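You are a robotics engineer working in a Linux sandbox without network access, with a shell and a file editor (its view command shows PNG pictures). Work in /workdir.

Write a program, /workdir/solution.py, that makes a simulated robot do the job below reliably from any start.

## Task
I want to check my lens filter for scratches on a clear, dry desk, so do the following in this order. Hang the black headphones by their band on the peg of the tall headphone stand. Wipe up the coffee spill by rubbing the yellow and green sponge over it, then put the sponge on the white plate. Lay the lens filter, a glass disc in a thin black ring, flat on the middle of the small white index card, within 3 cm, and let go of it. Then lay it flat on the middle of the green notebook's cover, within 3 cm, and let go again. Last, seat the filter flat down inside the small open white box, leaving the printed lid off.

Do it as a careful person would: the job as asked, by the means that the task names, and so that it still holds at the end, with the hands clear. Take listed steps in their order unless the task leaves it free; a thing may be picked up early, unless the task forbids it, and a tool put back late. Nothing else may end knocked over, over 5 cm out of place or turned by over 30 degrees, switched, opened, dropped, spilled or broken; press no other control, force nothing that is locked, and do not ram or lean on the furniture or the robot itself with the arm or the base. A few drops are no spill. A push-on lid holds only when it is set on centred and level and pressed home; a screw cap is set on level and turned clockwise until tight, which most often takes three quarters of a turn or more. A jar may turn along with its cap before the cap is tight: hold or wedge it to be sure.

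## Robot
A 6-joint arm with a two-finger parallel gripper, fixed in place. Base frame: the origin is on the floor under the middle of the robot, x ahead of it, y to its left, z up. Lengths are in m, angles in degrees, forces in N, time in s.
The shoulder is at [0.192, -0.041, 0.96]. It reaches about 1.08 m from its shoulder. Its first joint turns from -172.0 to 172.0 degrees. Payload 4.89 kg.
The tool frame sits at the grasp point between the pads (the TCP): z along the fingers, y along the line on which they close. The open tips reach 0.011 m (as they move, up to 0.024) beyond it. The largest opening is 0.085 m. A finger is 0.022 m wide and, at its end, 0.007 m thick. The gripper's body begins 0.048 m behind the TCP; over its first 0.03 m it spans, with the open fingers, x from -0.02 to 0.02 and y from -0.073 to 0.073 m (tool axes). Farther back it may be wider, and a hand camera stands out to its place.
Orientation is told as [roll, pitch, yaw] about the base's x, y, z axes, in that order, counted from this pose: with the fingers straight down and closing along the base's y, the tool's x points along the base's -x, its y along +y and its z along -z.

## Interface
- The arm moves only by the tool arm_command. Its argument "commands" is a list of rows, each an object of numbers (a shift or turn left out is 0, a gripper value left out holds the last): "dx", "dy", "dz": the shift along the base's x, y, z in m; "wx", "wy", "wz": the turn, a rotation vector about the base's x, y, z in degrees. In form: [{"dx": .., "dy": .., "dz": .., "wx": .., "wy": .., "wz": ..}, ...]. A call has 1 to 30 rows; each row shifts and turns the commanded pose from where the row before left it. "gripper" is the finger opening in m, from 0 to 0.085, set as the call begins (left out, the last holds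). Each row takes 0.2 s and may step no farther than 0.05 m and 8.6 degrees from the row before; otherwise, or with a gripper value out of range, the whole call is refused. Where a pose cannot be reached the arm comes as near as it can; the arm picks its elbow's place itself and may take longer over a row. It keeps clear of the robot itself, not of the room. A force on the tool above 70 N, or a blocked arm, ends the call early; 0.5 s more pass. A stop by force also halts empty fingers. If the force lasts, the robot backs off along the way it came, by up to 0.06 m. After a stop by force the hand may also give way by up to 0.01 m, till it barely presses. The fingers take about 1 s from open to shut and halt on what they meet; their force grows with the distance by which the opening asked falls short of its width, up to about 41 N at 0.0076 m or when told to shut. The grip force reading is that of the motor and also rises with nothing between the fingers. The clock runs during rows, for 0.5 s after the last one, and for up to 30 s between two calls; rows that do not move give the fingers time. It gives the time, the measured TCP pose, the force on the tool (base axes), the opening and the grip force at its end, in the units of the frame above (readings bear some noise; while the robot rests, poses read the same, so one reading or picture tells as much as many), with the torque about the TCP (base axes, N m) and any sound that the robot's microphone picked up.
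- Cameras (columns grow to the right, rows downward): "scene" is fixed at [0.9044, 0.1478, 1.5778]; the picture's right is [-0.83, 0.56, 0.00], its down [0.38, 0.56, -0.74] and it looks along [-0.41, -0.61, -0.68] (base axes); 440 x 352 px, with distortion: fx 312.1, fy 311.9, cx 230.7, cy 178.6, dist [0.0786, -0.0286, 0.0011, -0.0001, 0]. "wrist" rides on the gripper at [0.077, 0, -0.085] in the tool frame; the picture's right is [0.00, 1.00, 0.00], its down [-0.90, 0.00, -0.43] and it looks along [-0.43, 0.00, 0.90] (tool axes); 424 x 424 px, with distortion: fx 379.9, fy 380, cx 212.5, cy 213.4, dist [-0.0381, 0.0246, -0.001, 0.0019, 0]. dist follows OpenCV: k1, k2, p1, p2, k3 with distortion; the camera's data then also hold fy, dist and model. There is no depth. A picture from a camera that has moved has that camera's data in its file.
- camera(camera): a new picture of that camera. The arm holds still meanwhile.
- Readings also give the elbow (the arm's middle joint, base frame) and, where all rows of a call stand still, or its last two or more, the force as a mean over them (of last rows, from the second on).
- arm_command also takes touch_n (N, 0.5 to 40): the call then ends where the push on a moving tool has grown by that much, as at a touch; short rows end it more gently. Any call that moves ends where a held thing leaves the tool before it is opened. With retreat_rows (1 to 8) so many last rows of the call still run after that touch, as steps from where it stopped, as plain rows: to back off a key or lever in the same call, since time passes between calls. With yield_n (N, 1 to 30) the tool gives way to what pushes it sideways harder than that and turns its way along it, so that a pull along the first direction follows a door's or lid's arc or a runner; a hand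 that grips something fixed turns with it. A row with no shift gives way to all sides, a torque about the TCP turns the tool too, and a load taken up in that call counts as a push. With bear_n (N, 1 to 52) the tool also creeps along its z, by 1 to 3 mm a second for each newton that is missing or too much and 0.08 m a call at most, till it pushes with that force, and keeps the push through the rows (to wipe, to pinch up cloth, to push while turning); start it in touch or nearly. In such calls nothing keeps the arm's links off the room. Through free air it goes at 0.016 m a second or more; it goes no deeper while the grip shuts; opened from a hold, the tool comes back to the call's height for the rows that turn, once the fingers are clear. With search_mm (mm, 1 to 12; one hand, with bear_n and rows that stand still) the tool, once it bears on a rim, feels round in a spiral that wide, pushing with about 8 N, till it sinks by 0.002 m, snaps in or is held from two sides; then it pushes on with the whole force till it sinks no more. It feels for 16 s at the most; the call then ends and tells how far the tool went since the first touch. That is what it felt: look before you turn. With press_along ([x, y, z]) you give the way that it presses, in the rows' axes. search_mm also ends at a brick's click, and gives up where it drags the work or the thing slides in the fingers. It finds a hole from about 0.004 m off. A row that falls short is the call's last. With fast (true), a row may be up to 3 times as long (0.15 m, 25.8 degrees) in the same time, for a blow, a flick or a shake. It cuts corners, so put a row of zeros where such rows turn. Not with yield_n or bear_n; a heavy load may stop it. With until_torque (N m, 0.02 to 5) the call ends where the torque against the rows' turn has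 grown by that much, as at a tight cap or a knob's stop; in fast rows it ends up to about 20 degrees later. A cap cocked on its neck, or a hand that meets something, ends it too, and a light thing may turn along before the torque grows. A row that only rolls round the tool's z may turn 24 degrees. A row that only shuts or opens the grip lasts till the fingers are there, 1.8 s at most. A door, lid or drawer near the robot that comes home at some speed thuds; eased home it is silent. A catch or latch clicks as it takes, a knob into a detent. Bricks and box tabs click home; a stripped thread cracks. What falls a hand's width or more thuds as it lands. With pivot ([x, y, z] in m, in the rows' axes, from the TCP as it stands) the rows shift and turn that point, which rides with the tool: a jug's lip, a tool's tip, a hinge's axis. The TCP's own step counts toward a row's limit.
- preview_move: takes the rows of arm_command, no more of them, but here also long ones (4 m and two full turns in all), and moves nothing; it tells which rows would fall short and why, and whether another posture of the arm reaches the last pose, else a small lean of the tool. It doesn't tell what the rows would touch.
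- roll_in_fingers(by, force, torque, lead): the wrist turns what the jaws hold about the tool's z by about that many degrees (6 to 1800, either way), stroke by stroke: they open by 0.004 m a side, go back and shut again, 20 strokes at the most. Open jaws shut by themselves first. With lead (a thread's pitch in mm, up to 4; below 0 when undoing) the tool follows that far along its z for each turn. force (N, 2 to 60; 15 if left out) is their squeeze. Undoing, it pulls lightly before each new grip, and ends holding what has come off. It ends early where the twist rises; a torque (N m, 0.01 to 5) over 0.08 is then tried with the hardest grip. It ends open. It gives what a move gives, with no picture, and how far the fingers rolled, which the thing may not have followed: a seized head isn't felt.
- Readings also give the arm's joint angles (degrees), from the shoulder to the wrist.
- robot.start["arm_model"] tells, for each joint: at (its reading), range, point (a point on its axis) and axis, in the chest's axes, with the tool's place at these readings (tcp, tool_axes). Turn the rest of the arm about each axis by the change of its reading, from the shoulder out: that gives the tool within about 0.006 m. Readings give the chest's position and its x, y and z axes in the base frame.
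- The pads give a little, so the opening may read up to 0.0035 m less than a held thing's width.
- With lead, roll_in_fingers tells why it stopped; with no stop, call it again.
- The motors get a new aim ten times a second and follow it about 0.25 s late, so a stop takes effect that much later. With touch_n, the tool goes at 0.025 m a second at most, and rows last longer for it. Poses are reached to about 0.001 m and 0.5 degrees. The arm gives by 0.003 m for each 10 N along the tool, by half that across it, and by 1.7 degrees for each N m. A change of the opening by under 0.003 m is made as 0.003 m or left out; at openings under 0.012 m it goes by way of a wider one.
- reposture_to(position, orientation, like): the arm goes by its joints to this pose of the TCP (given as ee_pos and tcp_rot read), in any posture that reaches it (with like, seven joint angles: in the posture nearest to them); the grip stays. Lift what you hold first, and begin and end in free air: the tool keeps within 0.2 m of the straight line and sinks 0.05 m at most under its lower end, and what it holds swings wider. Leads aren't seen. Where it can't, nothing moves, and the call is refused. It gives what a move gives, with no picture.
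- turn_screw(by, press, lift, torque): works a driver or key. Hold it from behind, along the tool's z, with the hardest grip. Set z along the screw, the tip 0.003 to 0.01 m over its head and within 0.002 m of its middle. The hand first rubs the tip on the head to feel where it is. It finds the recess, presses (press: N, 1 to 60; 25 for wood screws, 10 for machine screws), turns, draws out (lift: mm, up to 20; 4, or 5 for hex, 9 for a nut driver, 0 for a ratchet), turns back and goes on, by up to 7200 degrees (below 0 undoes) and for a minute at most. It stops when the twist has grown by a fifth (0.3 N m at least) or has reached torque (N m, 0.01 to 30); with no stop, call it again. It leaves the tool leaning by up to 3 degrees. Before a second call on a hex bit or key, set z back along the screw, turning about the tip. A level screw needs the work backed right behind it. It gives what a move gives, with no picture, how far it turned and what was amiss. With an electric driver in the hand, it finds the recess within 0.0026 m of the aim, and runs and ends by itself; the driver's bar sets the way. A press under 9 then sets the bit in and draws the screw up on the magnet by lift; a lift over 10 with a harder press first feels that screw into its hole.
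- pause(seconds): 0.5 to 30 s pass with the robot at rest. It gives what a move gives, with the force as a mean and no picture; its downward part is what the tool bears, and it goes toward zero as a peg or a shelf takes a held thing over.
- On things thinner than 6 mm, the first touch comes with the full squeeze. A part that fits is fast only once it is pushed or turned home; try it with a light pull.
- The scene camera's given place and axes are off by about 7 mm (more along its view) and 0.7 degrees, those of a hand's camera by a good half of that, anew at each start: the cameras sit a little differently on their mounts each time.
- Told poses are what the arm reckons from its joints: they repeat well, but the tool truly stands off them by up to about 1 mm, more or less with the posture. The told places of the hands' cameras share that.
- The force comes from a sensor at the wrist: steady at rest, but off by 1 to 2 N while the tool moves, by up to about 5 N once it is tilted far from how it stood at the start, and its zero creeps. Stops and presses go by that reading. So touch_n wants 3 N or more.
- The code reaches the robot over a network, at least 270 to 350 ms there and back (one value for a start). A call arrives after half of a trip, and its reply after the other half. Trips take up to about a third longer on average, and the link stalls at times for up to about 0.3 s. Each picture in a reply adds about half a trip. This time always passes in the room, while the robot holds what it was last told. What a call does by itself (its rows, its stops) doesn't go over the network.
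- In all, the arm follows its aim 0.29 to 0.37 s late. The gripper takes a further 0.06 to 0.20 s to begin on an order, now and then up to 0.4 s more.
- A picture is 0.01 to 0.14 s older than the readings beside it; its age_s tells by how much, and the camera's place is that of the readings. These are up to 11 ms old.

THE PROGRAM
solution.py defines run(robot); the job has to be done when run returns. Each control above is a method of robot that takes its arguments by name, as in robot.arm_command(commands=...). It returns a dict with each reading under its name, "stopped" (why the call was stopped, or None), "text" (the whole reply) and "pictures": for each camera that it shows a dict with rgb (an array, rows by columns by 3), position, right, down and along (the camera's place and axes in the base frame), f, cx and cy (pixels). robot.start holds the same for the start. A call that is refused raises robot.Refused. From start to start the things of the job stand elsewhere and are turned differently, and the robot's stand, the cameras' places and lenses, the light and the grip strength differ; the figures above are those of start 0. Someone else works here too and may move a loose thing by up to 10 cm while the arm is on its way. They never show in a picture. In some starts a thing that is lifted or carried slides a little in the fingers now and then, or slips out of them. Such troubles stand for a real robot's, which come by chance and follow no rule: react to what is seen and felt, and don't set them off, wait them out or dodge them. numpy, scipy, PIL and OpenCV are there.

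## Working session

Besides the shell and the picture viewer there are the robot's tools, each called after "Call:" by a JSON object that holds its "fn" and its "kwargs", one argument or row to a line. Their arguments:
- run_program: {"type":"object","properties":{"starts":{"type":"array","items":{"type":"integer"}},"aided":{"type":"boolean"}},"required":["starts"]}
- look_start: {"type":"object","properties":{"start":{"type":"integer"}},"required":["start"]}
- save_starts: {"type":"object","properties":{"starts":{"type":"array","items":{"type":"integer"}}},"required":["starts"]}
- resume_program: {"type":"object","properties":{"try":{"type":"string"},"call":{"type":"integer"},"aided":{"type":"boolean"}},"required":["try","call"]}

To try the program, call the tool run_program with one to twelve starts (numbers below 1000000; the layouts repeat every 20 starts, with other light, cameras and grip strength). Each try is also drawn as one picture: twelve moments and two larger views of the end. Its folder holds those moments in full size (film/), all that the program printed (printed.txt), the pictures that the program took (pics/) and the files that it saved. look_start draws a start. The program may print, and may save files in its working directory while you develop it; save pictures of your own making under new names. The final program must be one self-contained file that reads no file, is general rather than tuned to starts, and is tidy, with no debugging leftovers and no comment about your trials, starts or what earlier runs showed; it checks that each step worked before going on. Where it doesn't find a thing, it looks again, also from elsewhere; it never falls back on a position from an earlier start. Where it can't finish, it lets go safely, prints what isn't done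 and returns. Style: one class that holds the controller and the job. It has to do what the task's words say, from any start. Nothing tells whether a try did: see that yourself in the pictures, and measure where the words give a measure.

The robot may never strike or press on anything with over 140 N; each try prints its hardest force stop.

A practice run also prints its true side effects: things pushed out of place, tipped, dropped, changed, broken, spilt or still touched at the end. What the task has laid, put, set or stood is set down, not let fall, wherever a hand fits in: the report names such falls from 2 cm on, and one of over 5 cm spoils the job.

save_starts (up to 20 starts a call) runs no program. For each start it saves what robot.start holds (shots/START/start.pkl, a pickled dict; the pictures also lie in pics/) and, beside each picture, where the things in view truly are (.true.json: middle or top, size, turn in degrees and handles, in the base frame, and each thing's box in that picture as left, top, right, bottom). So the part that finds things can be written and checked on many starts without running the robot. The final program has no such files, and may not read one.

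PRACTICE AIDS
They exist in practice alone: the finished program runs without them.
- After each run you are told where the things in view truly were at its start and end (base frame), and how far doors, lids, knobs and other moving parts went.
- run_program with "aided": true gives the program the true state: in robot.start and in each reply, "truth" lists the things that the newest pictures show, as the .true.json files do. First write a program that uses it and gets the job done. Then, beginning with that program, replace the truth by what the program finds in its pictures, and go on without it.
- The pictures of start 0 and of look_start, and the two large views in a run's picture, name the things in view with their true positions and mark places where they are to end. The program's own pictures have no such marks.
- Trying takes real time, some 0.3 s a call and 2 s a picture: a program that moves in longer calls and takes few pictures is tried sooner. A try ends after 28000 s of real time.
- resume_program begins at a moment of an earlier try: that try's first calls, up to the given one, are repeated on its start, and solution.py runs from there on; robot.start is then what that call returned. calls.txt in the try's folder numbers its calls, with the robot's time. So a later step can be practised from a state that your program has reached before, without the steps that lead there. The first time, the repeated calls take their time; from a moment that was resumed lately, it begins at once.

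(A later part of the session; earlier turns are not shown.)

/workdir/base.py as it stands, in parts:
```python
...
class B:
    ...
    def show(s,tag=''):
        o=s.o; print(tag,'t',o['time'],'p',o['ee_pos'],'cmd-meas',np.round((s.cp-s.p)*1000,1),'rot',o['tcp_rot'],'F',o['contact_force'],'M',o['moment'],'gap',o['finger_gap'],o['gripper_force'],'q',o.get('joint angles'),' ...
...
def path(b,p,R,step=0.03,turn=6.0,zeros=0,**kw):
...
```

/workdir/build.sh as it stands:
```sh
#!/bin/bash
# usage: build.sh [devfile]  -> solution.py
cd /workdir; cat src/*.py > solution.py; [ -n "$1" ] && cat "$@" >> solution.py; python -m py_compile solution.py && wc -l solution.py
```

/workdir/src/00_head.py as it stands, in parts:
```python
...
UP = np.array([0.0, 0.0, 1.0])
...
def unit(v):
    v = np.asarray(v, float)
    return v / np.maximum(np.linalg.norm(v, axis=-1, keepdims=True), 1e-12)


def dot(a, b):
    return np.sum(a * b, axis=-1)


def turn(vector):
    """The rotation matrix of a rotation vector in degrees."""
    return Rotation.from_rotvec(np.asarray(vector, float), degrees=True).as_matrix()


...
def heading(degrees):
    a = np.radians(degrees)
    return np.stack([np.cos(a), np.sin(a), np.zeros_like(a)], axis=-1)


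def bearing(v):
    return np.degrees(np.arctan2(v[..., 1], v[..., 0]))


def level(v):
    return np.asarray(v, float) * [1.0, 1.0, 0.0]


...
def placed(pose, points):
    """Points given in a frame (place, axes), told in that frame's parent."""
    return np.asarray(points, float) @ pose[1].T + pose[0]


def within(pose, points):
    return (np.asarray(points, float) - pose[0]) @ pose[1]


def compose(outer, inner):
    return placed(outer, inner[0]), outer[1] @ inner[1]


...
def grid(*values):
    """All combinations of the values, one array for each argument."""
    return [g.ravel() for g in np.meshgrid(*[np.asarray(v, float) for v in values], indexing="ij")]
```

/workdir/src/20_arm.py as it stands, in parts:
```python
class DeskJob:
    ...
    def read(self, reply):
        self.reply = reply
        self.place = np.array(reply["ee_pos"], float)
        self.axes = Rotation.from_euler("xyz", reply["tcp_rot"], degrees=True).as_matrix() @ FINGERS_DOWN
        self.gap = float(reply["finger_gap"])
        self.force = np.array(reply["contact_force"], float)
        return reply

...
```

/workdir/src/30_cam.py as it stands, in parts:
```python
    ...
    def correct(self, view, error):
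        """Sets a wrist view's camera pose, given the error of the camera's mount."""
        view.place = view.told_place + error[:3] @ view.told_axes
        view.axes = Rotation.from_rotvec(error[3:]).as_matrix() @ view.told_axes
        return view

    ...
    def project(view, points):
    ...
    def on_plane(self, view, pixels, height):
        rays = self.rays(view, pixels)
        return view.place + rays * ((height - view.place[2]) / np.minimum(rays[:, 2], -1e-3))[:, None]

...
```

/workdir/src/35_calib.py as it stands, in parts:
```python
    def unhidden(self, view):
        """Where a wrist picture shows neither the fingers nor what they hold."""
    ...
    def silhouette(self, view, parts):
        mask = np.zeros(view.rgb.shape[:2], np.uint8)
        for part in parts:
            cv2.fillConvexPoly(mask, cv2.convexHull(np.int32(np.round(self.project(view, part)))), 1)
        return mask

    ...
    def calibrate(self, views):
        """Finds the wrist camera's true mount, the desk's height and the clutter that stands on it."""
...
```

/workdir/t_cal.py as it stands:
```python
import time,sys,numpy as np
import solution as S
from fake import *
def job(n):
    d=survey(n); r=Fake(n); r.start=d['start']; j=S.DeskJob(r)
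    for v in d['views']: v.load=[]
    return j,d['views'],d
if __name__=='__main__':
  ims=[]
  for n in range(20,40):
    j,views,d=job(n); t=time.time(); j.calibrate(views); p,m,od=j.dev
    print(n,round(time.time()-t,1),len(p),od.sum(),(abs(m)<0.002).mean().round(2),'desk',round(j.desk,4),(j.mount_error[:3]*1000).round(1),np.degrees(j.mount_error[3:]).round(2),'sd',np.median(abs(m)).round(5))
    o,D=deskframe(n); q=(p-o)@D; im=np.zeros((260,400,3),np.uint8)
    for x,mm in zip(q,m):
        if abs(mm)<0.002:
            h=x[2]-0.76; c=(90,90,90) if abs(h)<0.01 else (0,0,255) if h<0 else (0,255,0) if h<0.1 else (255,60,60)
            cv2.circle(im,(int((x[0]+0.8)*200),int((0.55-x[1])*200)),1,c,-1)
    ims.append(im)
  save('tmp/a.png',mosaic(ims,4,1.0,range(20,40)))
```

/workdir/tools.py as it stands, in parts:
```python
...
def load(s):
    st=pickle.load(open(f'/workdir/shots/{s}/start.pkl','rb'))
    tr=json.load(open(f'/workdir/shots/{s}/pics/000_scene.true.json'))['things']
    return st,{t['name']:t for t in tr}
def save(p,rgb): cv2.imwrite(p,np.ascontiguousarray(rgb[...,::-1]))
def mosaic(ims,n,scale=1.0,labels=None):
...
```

```bash
cd /workdir; python -c "
from tools import *
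L=pickle.load(open('runs/003_start10/log.pkl','rb'))
print([p['tag'] for p in L])
L2=pickle.load(open('runs/004_start10/log.pkl','rb'))
print([(p['tag'],p['cam']) for p in L2])
g=lambda im:(255*(im/255.)**0.6).astype(np.uint8)
ims=[g(p['rgb']) for p in L[1:7]]+[g(p['rgb']) for p in L2 if p['cam']=='wrist' and p['tag'] in('hover','grip','lift2','pre','low','back')]
save('tmp/a.png',mosaic(ims,4))
"
```

```text
['a', 'b', 'd', 'e', 'f', 'g', 'h', 'i', 'j', 'k', 'l', 'm', 'n', 'o']
[('hover', 'wrist'), ('down', 'wrist'), ('grip', 'wrist'), ('lift', 'wrist'), ('lift2', 'wrist'), ('lift2', 'scene'), ('half', 'wrist'), ('half', 'scene'), ('pre', 'wrist'), ('pre', 'scene'), ('in', 'wrist'), ('in', 'scene'), ('low', 'wrist'), ('open', 'wrist'), ('back', 'wrist'), ('back', 'scene'), ('top', 'wrist')]
```

View /workdir/tmp/a.png

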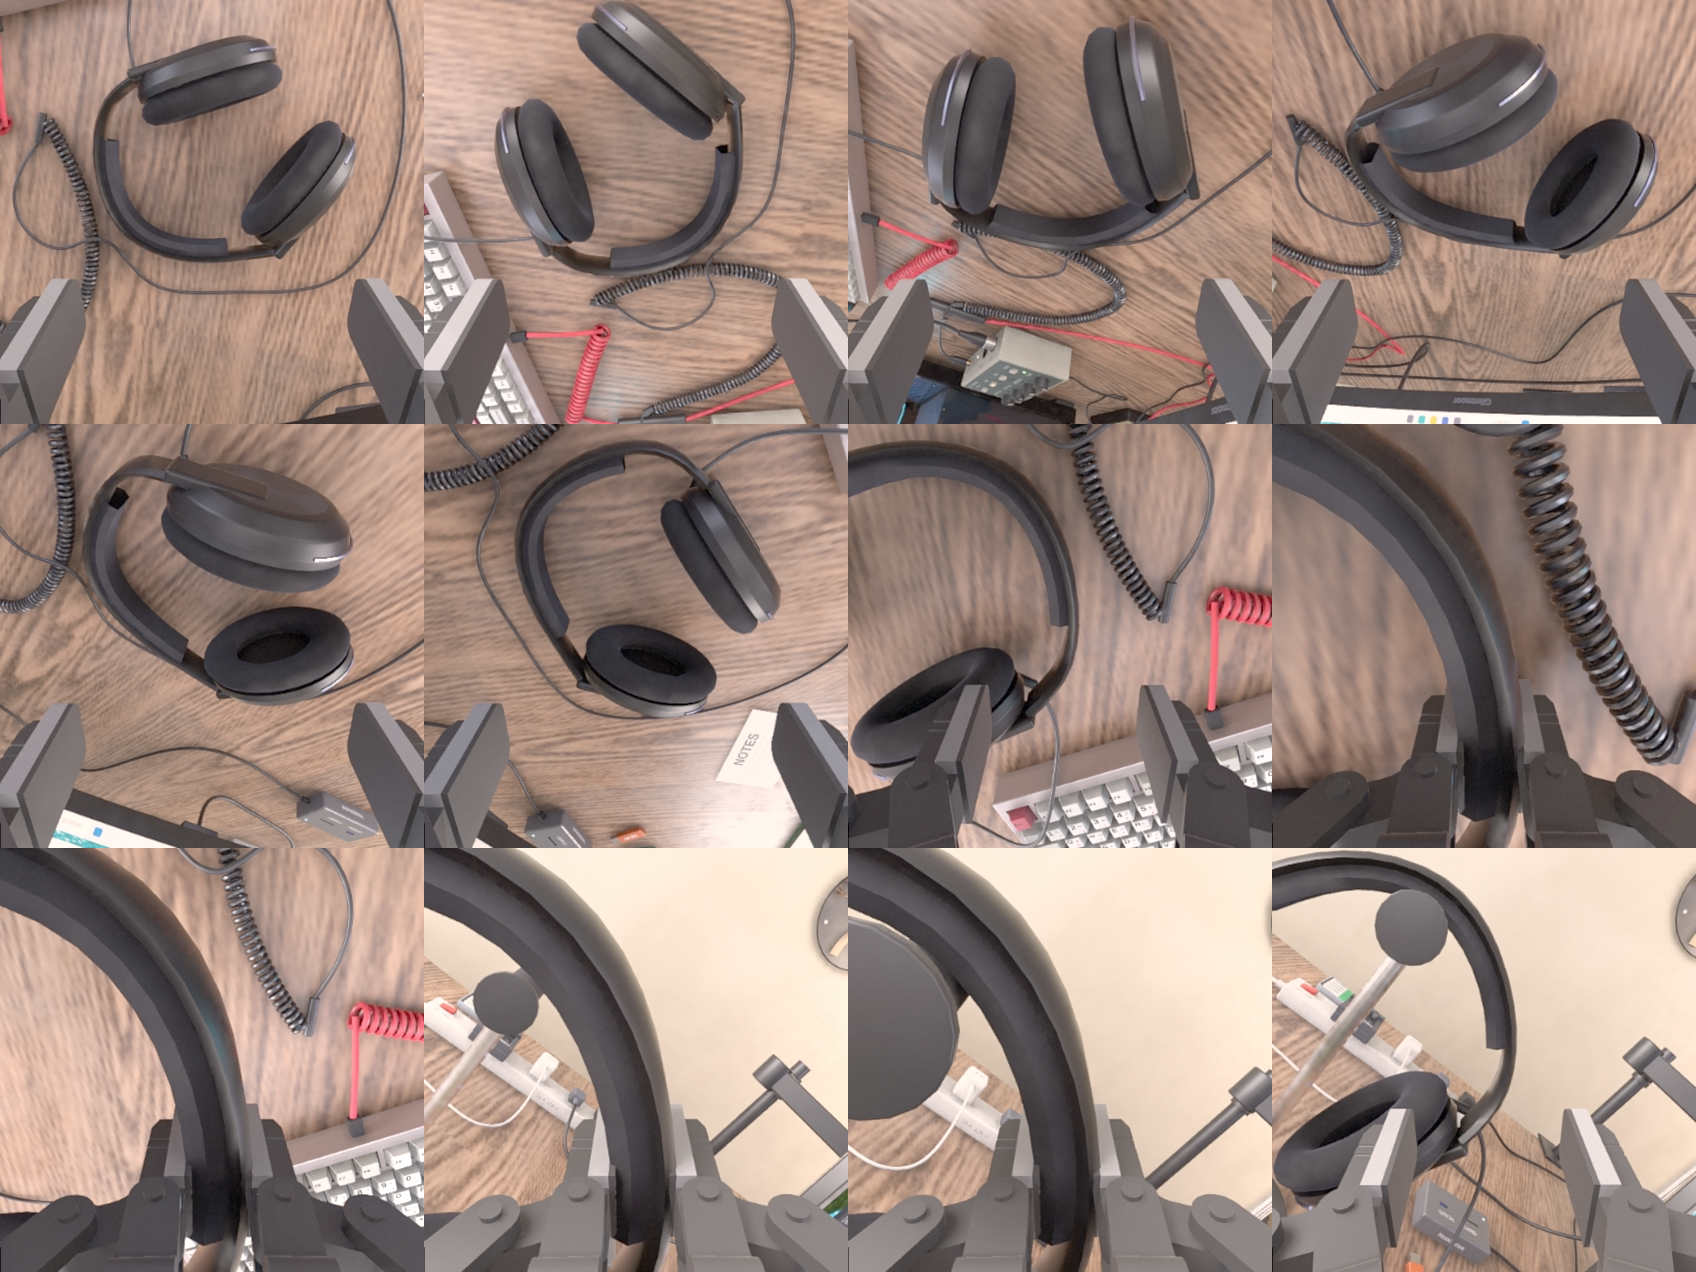

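```bash
cd /workdir; cat > src/10_shapes.py <<'E'
def slab(length, width, height, foot=0.0):
    return np.stack(grid([-length / 2, length / 2], [-width / 2, width / 2], [foot, height]), axis=-1)


def round_part(rings, axes=np.eye(3), centre=(0.0, 0.0, 0.0)):
    """The corners of a convex body of elliptic rings, each given as two radii and a place along z."""
    circle = heading(np.arange(0.0, 360.0, 15.0))
    return np.vstack([circle * [a, b, 0] + z * UP for a, b, z in rings]) @ axes.T + centre


def band_point(angle):
    """The middle of the lying headphones' band, and its direction, at an angle from its crown."""
    def point(a):
        return heading(a) * np.interp(a, *BAND[:, [0, 1]].T)[..., None] + UP * np.interp(a, *BAND[:, [0, 2]].T)[..., None]
    angle = np.asarray(angle, float)
    return point(angle), unit(point(angle + 8) - point(angle - 8))


def cup_pose(cup):
    """An ear cup's middle and its axes: x along its length, y up, z through its faces."""
    return cup[:3], turn(UP * cup[3]) @ turn([90, 0, 0])


def headphone_parts():
    parts = []
    for first, last, steps, thickness, width in BAND_SECTIONS:
        middle, along = band_point(np.linspace(first, last, steps + 1))
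        across = unit(np.cross(along, UP))
        corners = np.stack([middle + across * thickness * a + np.cross(across, along) * width * b
                            for a in (-0.5, 0.5) for b in (-0.5, 0.5)], axis=1)
        parts += [np.vstack(corners[i:i + 2]) for i in range(steps)]
    for cup in CUPS:
        rings = [(0.056 * size, 0.0425 * size, -np.sign(cup[1]) * out)
                 for size, out in ((0.88, -0.0207), (1.0, -0.016), (1.0, 0.0097), (0.69, 0.0207))]
        parts.append(round_part(rings, cup_pose(cup)[1], cup[:3]))
    return parts


# The lying headphones, x toward the band's crown. Band: angle, radius and height of its middle line;
# its bare and padded sections: angles, pieces, thickness and width; cups: middle and heading.
BAND = np.array([[-95, 0.090, 0.044], [-70, 0.093, 0.037], [-50, 0.086, 0.028], [-20, 0.084, 0.018],
                 [0, 0.082, 0.015], [20, 0.078, 0.016], [45, 0.074, 0.022], [65, 0.073, 0.030], [95, 0.092, 0.036]])
BAND_SECTIONS = [(-92, -53, 3, 0.004, 0.025), (-53, 64, 9, 0.0155, 0.03), (64, 92, 3, 0.004, 0.025)]
CUPS = np.array([[-0.047, -0.056, 0.0426, -21.3], [-0.0556, 0.0574, 0.0417, 13.6]])

# The stand, x from the peg's free end toward the post.
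PEG_HEIGHT, PEG_RADIUS, PEG_END, POST_PLACE = 0.265, 0.011, -0.044, 0.04
ALONG_X = turn([0, 90, 0])
STAND_FOOT = round_part([(0.065, 0.065, 0.0), (0.065, 0.065, 0.01)])
STAND_POST = round_part([(0.007, 0.007, 0.01), (0.007, 0.007, 0.255)], centre=(POST_PLACE, 0, 0))
STAND_PEG = [round_part([(r, r, a), (r, r, b)], ALONG_X, UP * PEG_HEIGHT)
             for r, a, b in ((PEG_RADIUS, PEG_END, 0.046), (0.018, PEG_END, PEG_END + 0.004))]

# Weights on the logarithms of red, green and blue that make a colour stand out from the wooden desk.
SHADES = {"green": (-1, 1, 0), "white": (-1, 0, 2), "black": (-2, 0, 1), "grey": (-1, 0, 1), "brown": (0.6, 0, -1)}


def shape(parts, shade, contrast, turns, height):
    """Convex parts, their colour, its usual step at their edge, the turns that differ, a mean height."""
    return Record(parts=parts, shade=shade, contrast=contrast, turns=turns, height=height)


SHAPES = {
    "notebook": shape([slab(0.21, 0.155, 0.013)], "green", 0.4, 180, 0.01),
    "sponge": shape([slab(0.089, 0.061, 0.032, 0.024)], "green", 0.35, 180, 0.03),
    "plate": shape([round_part([(0.06, 0.06, 0.0), (0.1, 0.1, 0.02)])], "white", 0.6, 0, 0.018),
    "card": shape([slab(0.127, 0.076, 0.002)], "white", 0.6, 180, 0.002),
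    "box": shape([slab(0.104, 0.079, 0.031)], "white", 0.6, 180, 0.018),
    "stand": shape([STAND_FOOT], "black", 0.6, 0, 0.008),
    "headphones": shape(headphone_parts(), "black", 0.6, 360, 0.035),
    "filter": shape([round_part([(0.03, 0.03, 0.0), (0.03, 0.03, 0.007)])], "black", 0.5, 0, 0.004),
}


E
python - <<'E'
s=open('/workdir/src/20_arm.py').read()
print(s[:60].encode())
E
cat > src/40_find.py <<'E'

    # ------------------------------------------------------------------ finding things

    @staticmethod
    def shaded(view, shade):
        if shade not in view.maps:
            logs = np.log(cv2.GaussianBlur(np.float32(view.rgb), (0, 0), 0.7) + 12)
            view.maps[shade] = logs @ np.float32(SHADES[shade])
        return view.maps[shade]

    def sample(self, view, shade, pixels):
        """A shade's values at an array of pixels, and whether the picture shows them."""
        pixels = np.float32(pixels)
        shown = cv2.remap(np.uint8(self.unhidden(view)), pixels, None, cv2.INTER_NEAREST) > 0
        return cv2.remap(self.shaded(view, shade), pixels, None, cv2.INTER_LINEAR, borderMode=cv2.BORDER_REPLICATE), shown

    @staticmethod
    def lattice(centre, radius, cell):
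        """A square of level places about a centre, in rows along x."""
        steps = np.arange(-round(radius / cell), round(radius / cell) + 1) * cell
        x, y = np.meshgrid(steps, steps)
        return np.stack([x, y, 0 * x], axis=-1) + centre

    def desk_map(self, views, shade, places):
        """The mean of a shade over the views at a lattice of places, and where any view shows it."""
        total, weight = np.zeros((2, *places.shape[:2]), np.float32)
        for view in views:
            values, shown = self.sample(view, shade, self.project(view, places))
            sight = places - view.place
            sharpness = shown * np.abs(sight[..., 2]) ** 2 / dot(sight, sight) ** 3
            total += sharpness * (values - np.median(self.shaded(view, shade)[self.unhidden(view)]) * 0)
            weight += sharpness
        return total / np.maximum(weight, 1e-6), weight > 0

    def likely_poses(self, shape, views, centre, radius, count, cell=0.004):
        """The poses within a radius at which the shape's footprint stands out most from the desk."""
        size = max(np.linalg.norm(part[:, :2], axis=1).max() for part in shape.parts) + 0.025
        places = self.lattice(centre + UP * shape.height, radius + size, cell)
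        values, shown = self.desk_map(views, shape.shade, places)
        layers, half = np.float32(np.dstack([values * shown, shown])), int(size / cell)
        yaws, scores = np.arange(0.0, max(shape.turns, 1), 12.0), []
        for yaw in yaws:
            inside = np.zeros((2 * half + 1,) * 2, np.uint8)
            for part in shape.parts:
                corners = (part @ turn(UP * yaw).T)[:, :2] / cell + half
                cv2.fillConvexPoly(inside, cv2.convexHull(np.int32(np.round(corners))), 1)
            around = (cv2.distanceTransform(1 - inside, cv2.DIST_L2, 3) < 0.02 / cell) & (inside == 0)
            sums = [cv2.filter2D(layers, -1, np.float32(k / k.sum()), borderType=cv2.BORDER_CONSTANT)
                    for k in (inside, around)]
            inner, outer = [s[..., 0] / np.maximum(s[..., 1], 0.01) for s in sums]
            scores.append((inner - outer) * np.clip(2.5 * np.minimum(sums[0][..., 1], sums[1][..., 1]) - 1, 0, 1))
        scores = np.array(scores) * (np.linalg.norm(level(places - centre), axis=-1) <= radius)
        poses = []
        for _ in range(count):
            k, row, column = np.unravel_index(scores.argmax(), scores.shape)
            if scores[k, row, column] < 0.2 * shape.contrast:
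                break
            poses.append((places[row, column] - UP * shape.height, turn(UP * yaws[k])))
            alike = np.abs((yaws - yaws[k] + 180) % 360 - 180) < (45 if shape.turns == 360 else 181)
            scores[alike[:, None, None] & (np.linalg.norm(places - places[row, column], axis=-1) < 0.04)] = 0
        return poses

    def outline(self, view, parts):
        """Points on the outline of convex parts in a view, with their outward normals in the picture."""
        parts = [part for part in parts if ((part - view.place) @ view.axes[2]).min() > 0.015]
        points, normals = [np.zeros((0, 3))], [np.zeros((0, 2))]
        for part in parts:
            pixels = self.project(view, part)
            ring = cv2.convexHull(np.float32(pixels), returnPoints=False)[:, 0]
            ring = np.r_[ring, ring[0]]
            edges = np.diff(pixels[ring], axis=0)
            lengths = np.r_[0, np.cumsum(np.linalg.norm(edges, axis=1))]
            marks = np.arange(1.0, lengths[-1], max(3.0, lengths[-1] / 150))
            points.append(np.stack([np.interp(marks, lengths, c) for c in part[ring].T], axis=-1))
            normals.append(unit(edges[np.searchsorted(lengths, marks) - 1][:, ::-1] * [1, -1]))
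        points, normals = np.vstack(points), np.vstack(normals)
        if len(parts) > 1 and len(points):
            beside = np.float32(self.project(view, points) + 2.5 * normals)[None]
            free = cv2.remap(self.silhouette(view, parts), beside, None, cv2.INTER_NEAREST)[0] == 0
            points, normals = points[free], normals[free]
        return points, normals

    def edge_offsets(self, view, shape, points, normals, reach):
        """For outline points: how many pixels out the picture's edge lies, its strength, and if it shows."""
        scale = view.matrix[0, 0] / np.linalg.norm(points - view.place, axis=1)
        step = np.maximum(reach * scale / 6, 0.75)
        marks = np.arange(-8, 9)
        pixels = self.project(view, points)[:, None] + (step[:, None] * marks)[..., None] * normals[:, None]
        values, shown = self.sample(view, shape.shade, pixels)
        drop = (values[:, :-4] + values[:, 1:-3] - values[:, 3:-1] - values[:, 4:]) / 2
        best = np.clip((np.minimum(drop, 2 * shape.contrast + 0.2 * drop) * np.exp(-(marks[2:-2] / 6) ** 2)).argmax(axis=1), 1, 11)
        before, peak, after = [drop[np.arange(len(drop)), best + i] for i in (-1, 0, 1)]
        between = np.clip((after - before) / np.maximum(2 * (2 * peak - before - after), 1e-3), -1, 1)
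        return (best - 6 + between) * step, np.clip(peak / shape.contrast, 0, 1), shown[:, 4:-4].all(axis=1), scale

    def fit(self, shape, views, pose, freedom=ON_DESK, reaches=(0.012, 0.008, 0.005, 0.003, 0.003)):
        """Moves a shape till its outline lies on the pictures' edges.

        The rows of freedom are the small shifts and turns, in the shape's own frame, that it may make.
        Gives the pose, the share of the outline that the pictures bear out, and how much of it they show.
        """
        def moved(x):
            motion = x @ freedom
            return compose(pose, (motion[:3], turn(motion[3:])))

        support = seen = 0.0
        for reach in reaches:
            slopes, offsets, weights, borne, seen = [], [], [], [], 0.0
            for view in views:
                points, normals = self.outline(view, [placed(pose, part) for part in shape.parts])
                if not len(points):
                    continue
                offset, strength, shown, scale = self.edge_offsets(view, shape, points, normals, reach)
                seen = max(seen, shown.mean())
                own, pixels = within(pose, points[shown]), self.project(view, points[shown])
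                slopes.append(np.stack([dot(self.project(view, placed(moved(x), own)) - pixels, normals[shown])
                                        for x in np.eye(len(freedom))], axis=-1))
                offsets.append(offset[shown])
                closeness = 1 / (1 + (offset / np.maximum(0.4 * reach * scale, 1.0)) ** 2)
                weights.append((strength ** 2 * closeness)[shown])
                borne.append((strength * (np.abs(offset) < np.maximum(0.0025 * scale, 1.6)))[shown])
            if sum(map(len, offsets)) < 15:
                return Record(pose=pose, support=0.0, seen=0.0)
            slopes, offsets, weights = np.vstack(slopes), np.concatenate(offsets), np.concatenate(weights)
            support = np.concatenate(borne).mean()
            weighted = slopes.T * weights
            pose = moved(np.linalg.solve(weighted @ slopes + 0.3 * np.eye(len(freedom)), weighted @ offsets))
        return Record(pose=pose, support=support, seen=seen)

    def views_showing(self, views, point):
        return [view for view in views if self.sample(view, "black", self.project(view, point)[None, None])[1][0, 0]]

    def search(self, name, views, centre, radius, count=4):
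        """The best fit of a thing that lies within a radius of a place, or None."""
        shape = SHAPES[name]
        fits = [self.fit(shape, self.views_showing(views, pose[0]), pose)
                for pose in self.likely_poses(shape, views, centre, radius, count)]
        self.dev = fits
        return max(fits, key=lambda fit: fit.support * min(fit.seen / 0.7, 1), default=None)
E
cat >> src/00_head.py <<'E'
E
python - <<'E'
s=open('/workdir/src/10_shapes.py').read()
s=s.replace('''def shape(parts''','''# The small motions (m, degrees) by which a fit may move a thing that lies on the desk.
ON_DESK = np.diag([0.001] * 3 + [0.5] * 3)[[0, 1, 5]]


def shape(parts''').replace('(0.6, 0, -1)}\n\n\n#','(0.6, 0, -1)}\n\n#')
open('/workdir/src/10_shapes.py','w').write(s)
E
./build.sh
cat > cache.py <<'E'
import pickle,sys
from t_cal import *
def cached(n):
    import os
    f=f'/workdir/tmp/cal{n}.pkl'
    j,views,d=job(n)
    if not os.path.exists(f):
        j.calibrate(views); pickle.dump((j.mount_error,j.desk,j.clutter),open(f,'wb'))
    j.mount_error,j.desk,j.clutter=pickle.load(open(f,'rb'))
    for v in views: j.correct(v,j.mount_error); v.maps.clear()
    return j,views,d
TN={'notebook':'notebook','sponge':'sponge','plate':'side plate','card':'index card','box':'lens box','stand':'headphone stand','headphones':'headphones','filter':'lens filter'}
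def true_xy(n,name):
    t=load(n%20)[1][TN[name]]; p=np.array(t.get('centre',t.get('top')))[:2]
    if name=='headphones':
        a=t['yaw']; R=rz(a)[:2,:2]; return p+R@[0.017,0.013],a+38
    if name=='sponge':
        c=np.array(t['corners']); e=max([c[1]-c[0],c[2]-c[1]],key=np.linalg.norm); return p,np.degrees(np.arctan2(e[1],e[0]))
    return p,t['yaw']+(90 if name in('notebook','stand') else 0)
E
cat > t_find.py <<'E'
from cache import *
np.set_printoptions(linewidth=200,suppress=True)
for n in map(int,sys.argv[1:]):
    j,views,d=cached(n); t=time.time()
    c=np.mean([j.on_plane(v,[[212,212]],j.desk)[0] for v in views],axis=0)
    out=f'{n}'
    for name in S.SHAPES:
        f=j.search(name,views,c,0.75); p,yaw=true_xy(n,name); sh=S.SHAPES[name]
        e=np.linalg.norm(f.pose[0][:2]-p)*1000; dy=(S.bearing(f.pose[1][:,0])-yaw+sh.turns/2)%max(sh.turns,1)-sh.turns/2
        other=max([g.support for g in j.dev if np.linalg.norm(g.pose[0][:2]-p)>0.015],default=0)
        out+=f' |{name[:4]} {e:4.1f} {dy:4.0f} {f.support:.2f} {other:.2f}'
    print(out,round(time.time()-t,1),flush=True)
E
(OMP_NUM_THREADS=1 python t_find.py $(seq 20 29) > tmp/o1 2>&1 & OMP_NUM_THREADS=1 python t_find.py $(seq 30 39) > tmp/o2 2>&1; wait); cat tmp/o1 tmp/o2
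```

```text
b'\nclass DeskJob:\n    """The controller and the job. A pose is'
642 solution.py
20 |note  1.8   -1 0.58 0.16 |spon  1.4   -0 0.83 0.42 |plat  4.6    0 0.81 0.16 |card  0.6    0 1.00 0.52 |box  0.9   -0 0.98 0.38 |stan  3.7    0 0.72 0.21 |head  1.7   -1 0.58 0.13 |filt  1.5    1 0.96 0.49 4.0
21 |note  2.0   -0 0.55 0.22 |spon  3.1    0 0.84 0.34 |plat  1.5    0 0.97 0.25 |card  2.5    0 0.82 0.52 |box  1.5    0 0.79 0.38 |stan  5.8    1 0.91 0.42 |head  1.9   -0 0.63 0.19 |filt 638.5    0 0.50 0.50 4.7
22 |note  1.0    0 0.53 0.39 |spon  1.4   -0 0.86 0.48 |plat  2.7    1 0.89 0.34 |card  1.1   -0 1.00 0.51 |box  0.5    0 1.00 0.44 |stan  3.3    0 0.81 0.37 |head  1.6   -1 0.62 0.17 |filt  1.2    1 0.99 0.37 5.5
23 |note  6.3    0 0.58 0.26 |spon  1.7   -0 0.97 0.41 |plat  2.4    1 1.00 0.27 |card  1.2    0 1.00 0.49 |box  0.4   -0 1.00 0.53 |stan  4.7    0 0.95 0.31 |head  0.5   -0 0.61 0.18 |filt  0.8    1 1.00 0.47 5.3
24 |note  6.1    1 0.55 0.18 |spon  2.0    0 0.90 0.52 |plat  1.3    1 0.91 0.32 |card  1.2   -0 1.00 0.36 |box  0.7   -0 1.00 0.53 |stan  4.7    0 0.86 0.28 |head  2.5    0 0.62 0.18 |filt 500.3    1 0.47 0.47 5.7
25 |note  1.7   -1 0.72 0.24 |spon  0.6    1 0.89 0.39 |plat  2.1    0 1.00 0.22 |card  1.6   -0 0.99 0.63 |box  1.8   -0 1.00 0.40 |stan  3.7    1 0.95 0.37 |head  3.3   -1 0.68 0.25 |filt 470.2    0 0.42 0.42 5.3
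26 |note  5.4    0 0.56 0.35 |spon  1.4   -0 0.87 0.53 |plat  2.1    0 0.94 0.18 |card  0.5    0 1.00 0.56 |box 175.3   35 0.70 0.70 |stan  4.3    1 0.82 0.47 |head  2.2   -1 0.60 0.15 |filt  1.0    1 0.98 0.33 5.6
27 |note  2.4    0 0.55 0.21 |spon  1.6    1 0.95 0.42 |plat  1.3    1 0.85 0.17 |card  3.2   -0 1.00 0.43 |box  2.0   -0 1.00 0.67 |stan  3.3    1 0.90 0.34 |head  3.6   -1 0.61 0.15 |filt  1.8    1 1.00 0.37 5.7
28 |note  5.0    0 0.60 0.21 |spon  1.8    1 0.81 0.41 |plat  1.5    1 0.90 0.20 |card  0.7   -1 1.00 0.39 |box  1.0    0 1.00 0.45 |stan  3.0    1 0.84 0.23 |head  2.0   -0 0.60 0.15 |filt  0.9    0 1.00 0.38 5.4
29 |note  3.7   -0 0.61 0.21 |spon  0.9   -1 0.86 0.51 |plat  1.8    0 0.83 0.32 |card  0.8    0 1.00 0.39 |box  0.9   -1 1.00 0.22 |stan  4.3    0 0.85 0.39 |head  1.2   -1 0.59 0.20 |filt 616.8    1 0.43 0.43 5.6
30 |note  3.4    1 0.53 0.33 |spon 950.3  -87 0.36 0.36 |plat  1.7    0 0.67 0.23 |card  2.6    0 0.92 0.23 |box  1.7    1 1.00 0.40 |stan  5.8    1 0.82 0.33 |head  1.9   -0 0.59 0.11 |filt  2.6    1 0.94 0.36 4.0
31 |note  3.1    1 0.48 0.32 |spon  1.1    0 0.85 0.41 |plat  2.1    0 0.83 0.36 |card  0.5    0 1.00 0.49 |box  0.6   -0 1.00 0.53 |stan  4.4    1 0.84 0.41 |head  1.7   -0 0.57 0.16 |filt 508.2    0 0.32 0.32 4.7
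32 |note  3.2   -0 0.53 0.36 |spon  0.9    0 0.87 0.40 |plat  2.9    1 0.88 0.36 |card  0.6   -0 1.00 0.55 |box  0.9    0 1.00 0.29 |stan  3.0    1 0.80 0.49 |head  1.4   -0 0.60 0.17 |filt  0.7    0 0.96 0.45 5.7
33 |note  1.2    0 0.65 0.38 |spon  1.2    1 0.90 0.46 |plat  1.2    0 1.00 0.34 |card  1.2    0 1.00 0.48 |box  0.9    0 1.00 0.44 |stan  4.5    0 0.91 0.47 |head  1.2   -1 0.62 0.19 |filt  0.9    1 0.98 0.44 5.4
34 |note  2.8   -0 0.50 0.18 |spon  2.2    0 0.92 0.40 |plat  2.3    0 0.96 0.37 |card  1.6    0 1.00 0.40 |box  1.4   -0 1.00 0.22 |stan  4.3    1 0.89 0.47 |head  3.9   -1 0.58 0.20 |filt  2.1    1 0.98 0.44 5.3
35 |note  1.7    0 0.54 0.20 |spon 504.0  -26 0.44 0.44 |plat  1.5    1 0.99 0.22 |card  2.3   -0 1.00 0.40 |box  2.0   -0 1.00 0.26 |stan  6.3    1 0.77 0.34 |head  3.2   -0 0.53 0.17 |filt  2.4    1 0.97 0.34 5.4
36 |note  1.3    0 0.55 0.33 |spon  0.8   -0 0.80 0.43 |plat  1.7    1 0.80 0.32 |card  0.7   -0 1.00 0.48 |box  1.3   -0 1.00 0.29 |stan  4.7    1 0.80 0.29 |head  1.3   -0 0.59 0.17 |filt  2.1    1 0.86 0.34 5.6
37 |note  6.1   -0 0.58 0.23 |spon  2.1   -1 0.95 0.47 |plat  1.2    1 0.99 0.24 |card  2.4   -0 1.00 0.43 |box  1.5   -0 1.00 0.24 |stan  7.2    0 0.93 0.37 |head  2.6   -1 0.62 0.17 |filt  1.2    0 0.99 0.76 5.5
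38 |note  4.2    0 0.58 0.28 |spon  1.4    1 0.95 0.41 |plat  1.9    0 1.00 0.21 |card  2.3   -0 0.94 0.65 |box  1.6   -0 0.93 0.49 |stan  4.8    1 0.92 0.30 |head  4.1   -2 0.67 0.18 |filt  2.8    1 0.97 0.56 5.1
39 |note  0.8    0 0.61 0.38 |spon  1.9    0 0.87 0.32 |plat  0.5    0 1.00 0.29 |card  2.5    0 1.00 0.52 |box  1.8   -0 0.99 0.21 |stan  5.9    0 0.94 0.52 |head  2.8    0 0.66 0.20 |filt 352.9    1 0.50 0.50 5.1
```

```bash
cd /workdir; cat > t_crop.py <<'E'
from cache import *
def crops(n,name,half=0.07,size=150,maxn=4):
    j,views,d=cached(n); p,yaw=true_xy(n,name); P=np.r_[p,j.desk]; out=[]
    for v in j.views_showing(views,P)[:maxn]:
        u=j.project(v,P); r=half*380/np.linalg.norm(P-v.place); k=size/2/r
        im=cv2.warpAffine(v.rgb,np.array([[k,0,size/2-k*u[0]],[0,k,size/2-k*u[1]]]),(size,size),flags=cv2.INTER_CUBIC)
        cv2.putText(im,f'{n}',(2,12),0,0.4,(255,255,0),1); out.append(im)
    return out
if __name__=='__main__':
    ims=[]
    for n in (21,24,25,29,31,39,37,23): ims+=crops(n,'filter')
    ims+=crops(26,'box',0.1)+crops(30,'sponge',0.1)+crops(35,'sponge',0.1)+crops(23,'notebook',0.15)+crops(37,'stand',0.1)
    save('tmp/a.png',mosaic(ims,10))
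E
python t_crop.py
```

```text
(no output)
```

View /workdir/tmp/a.png

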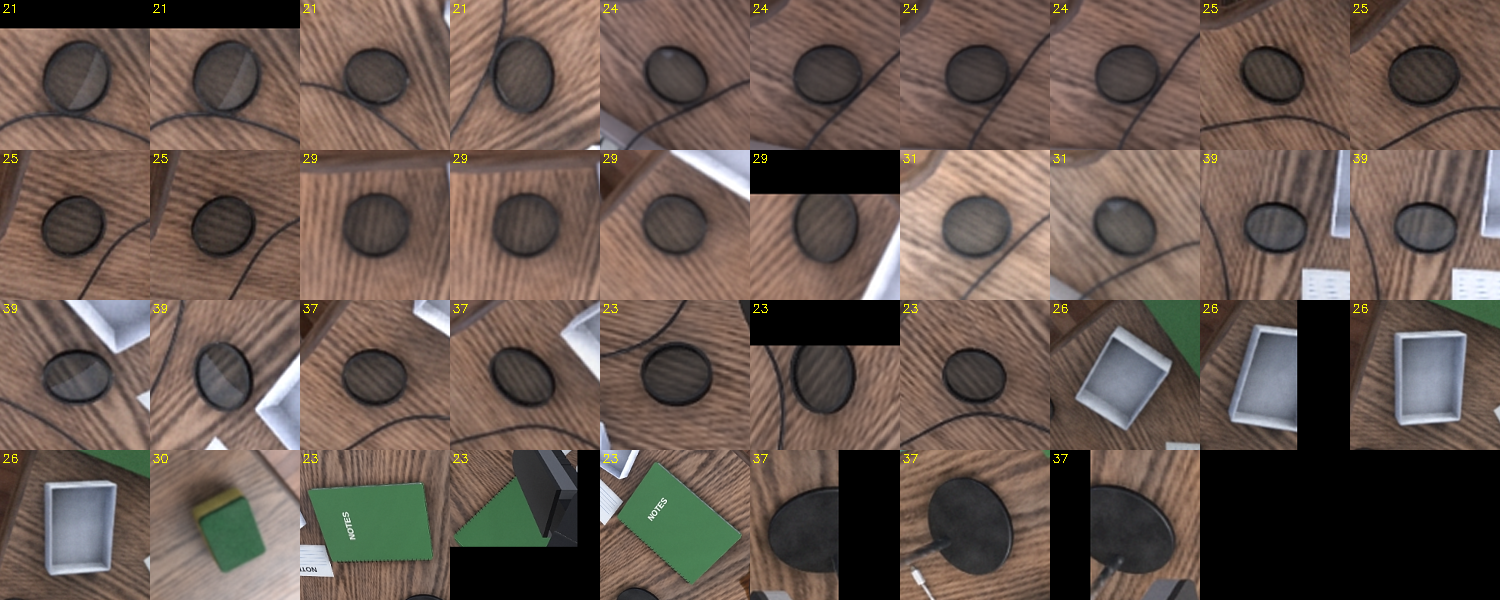

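```bash
cd /workdir; cat > t_dbg.py <<'E'
from cache import *
np.set_printoptions(linewidth=200,suppress=True,precision=3)
for n,name in [(21,'filter'),(24,'filter'),(25,'filter'),(29,'filter'),(31,'filter'),(39,'filter'),(26,'box'),(30,'sponge')]:
    j,views,d=cached(n); c=S.level(j.shoulder)+S.UP*j.desk
    f=j.search(name,views,c,1.02,count=20); p,yaw=true_xy(n,name)
    print(n,name,[(i,round(g.support,2),int(np.linalg.norm(g.pose[0][:2]-p)*1000)) for i,g in enumerate(j.dev) if g.support>0.45 or np.linalg.norm(g.pose[0][:2]-p)<0.03],len(j.dev))
for dims in [(0.21,0.155),(0.21,0.148),(0.21,0.143),(0.205,0.145)]:
  for foot in (0,0.012):
    S.SHAPES['notebook'].parts=[S.slab(*dims,0.013,foot)]; r=[]
    for n in (20,23,24,26,31):
        j,views,d=cached(n); p,yaw=true_xy(n,'notebook'); f=j.search('notebook',views,np.r_[p,j.desk],0.05,1); r.append((round(f.support,2),int(np.linalg.norm(f.pose[0][:2]-p)*1000)))
    print(dims,foot,r)
E
python t_dbg.py 2>&1 | sed 's/np.float64//g'
```

```text
21 filter [(4, np.float32(0.88), 1)] 20
24 filter [(8, np.float32(0.89), 1)] 20
25 filter [(2, np.float32(1.0), 2)] 20
29 filter [(2, np.float32(0.94), 1)] 20
31 filter [(4, np.float32(0.99), 0)] 20
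39 filter [(3, np.float32(0.99), 1), (5, np.float32(0.5), 238)] 20
26 box [(0, np.float32(0.7), 175), (1, np.float32(1.0), 0), (14, np.float32(0.48), 373)] 20
30 sponge [(0, np.float32(0.76), 0)] 20
(0.21, 0.155) 0 [(np.float32(0.59), 1), (np.float32(0.34), 3), (np.float32(0.55), 6), (np.float32(0.56), 5), (np.float32(0.5), 4)]
(0.21, 0.155) 0.012 [(np.float32(0.63), 4), (np.float32(0.72), 4), (np.float32(0.54), 4), (np.float32(0.58), 5), (np.float32(0.62), 4)]
(0.21, 0.148) 0 [(np.float32(0.71), 3), (np.float32(0.78), 2), (np.float32(0.8), 3), (np.float32(0.75), 3), (np.float32(0.64), 2)]
(0.21, 0.148) 0.012 [(np.float32(0.75), 5), (np.float32(0.78), 3), (np.float32(0.79), 2), (np.float32(0.78), 3), (np.float32(0.71), 2)]
(0.21, 0.143) 0 [(np.float32(0.65), 6), (np.float32(0.76), 1), (np.float32(0.56), 1), (np.float32(0.59), 6), (np.float32(0.65), 0)]
(0.21, 0.143) 0.012 [(np.float32(0.52), 5), (np.float32(0.49), 3), (np.float32(0.52), 0), (np.float32(0.58), 1), (np.float32(0.45), 1)]
(0.205, 0.145) 0 [(np.float32(0.63), 5), (np.float32(0.64), 1), (np.float32(0.39), 2), (np.float32(0.43), 4), (np.float32(0.51), 2)]
(0.205, 0.145) 0.012 [(np.float32(0.45), 8), (np.float32(0.52), 3), (np.float32(0.3), 2), (np.float32(0.4), 2), (np.float32(0.44), 3)]
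```

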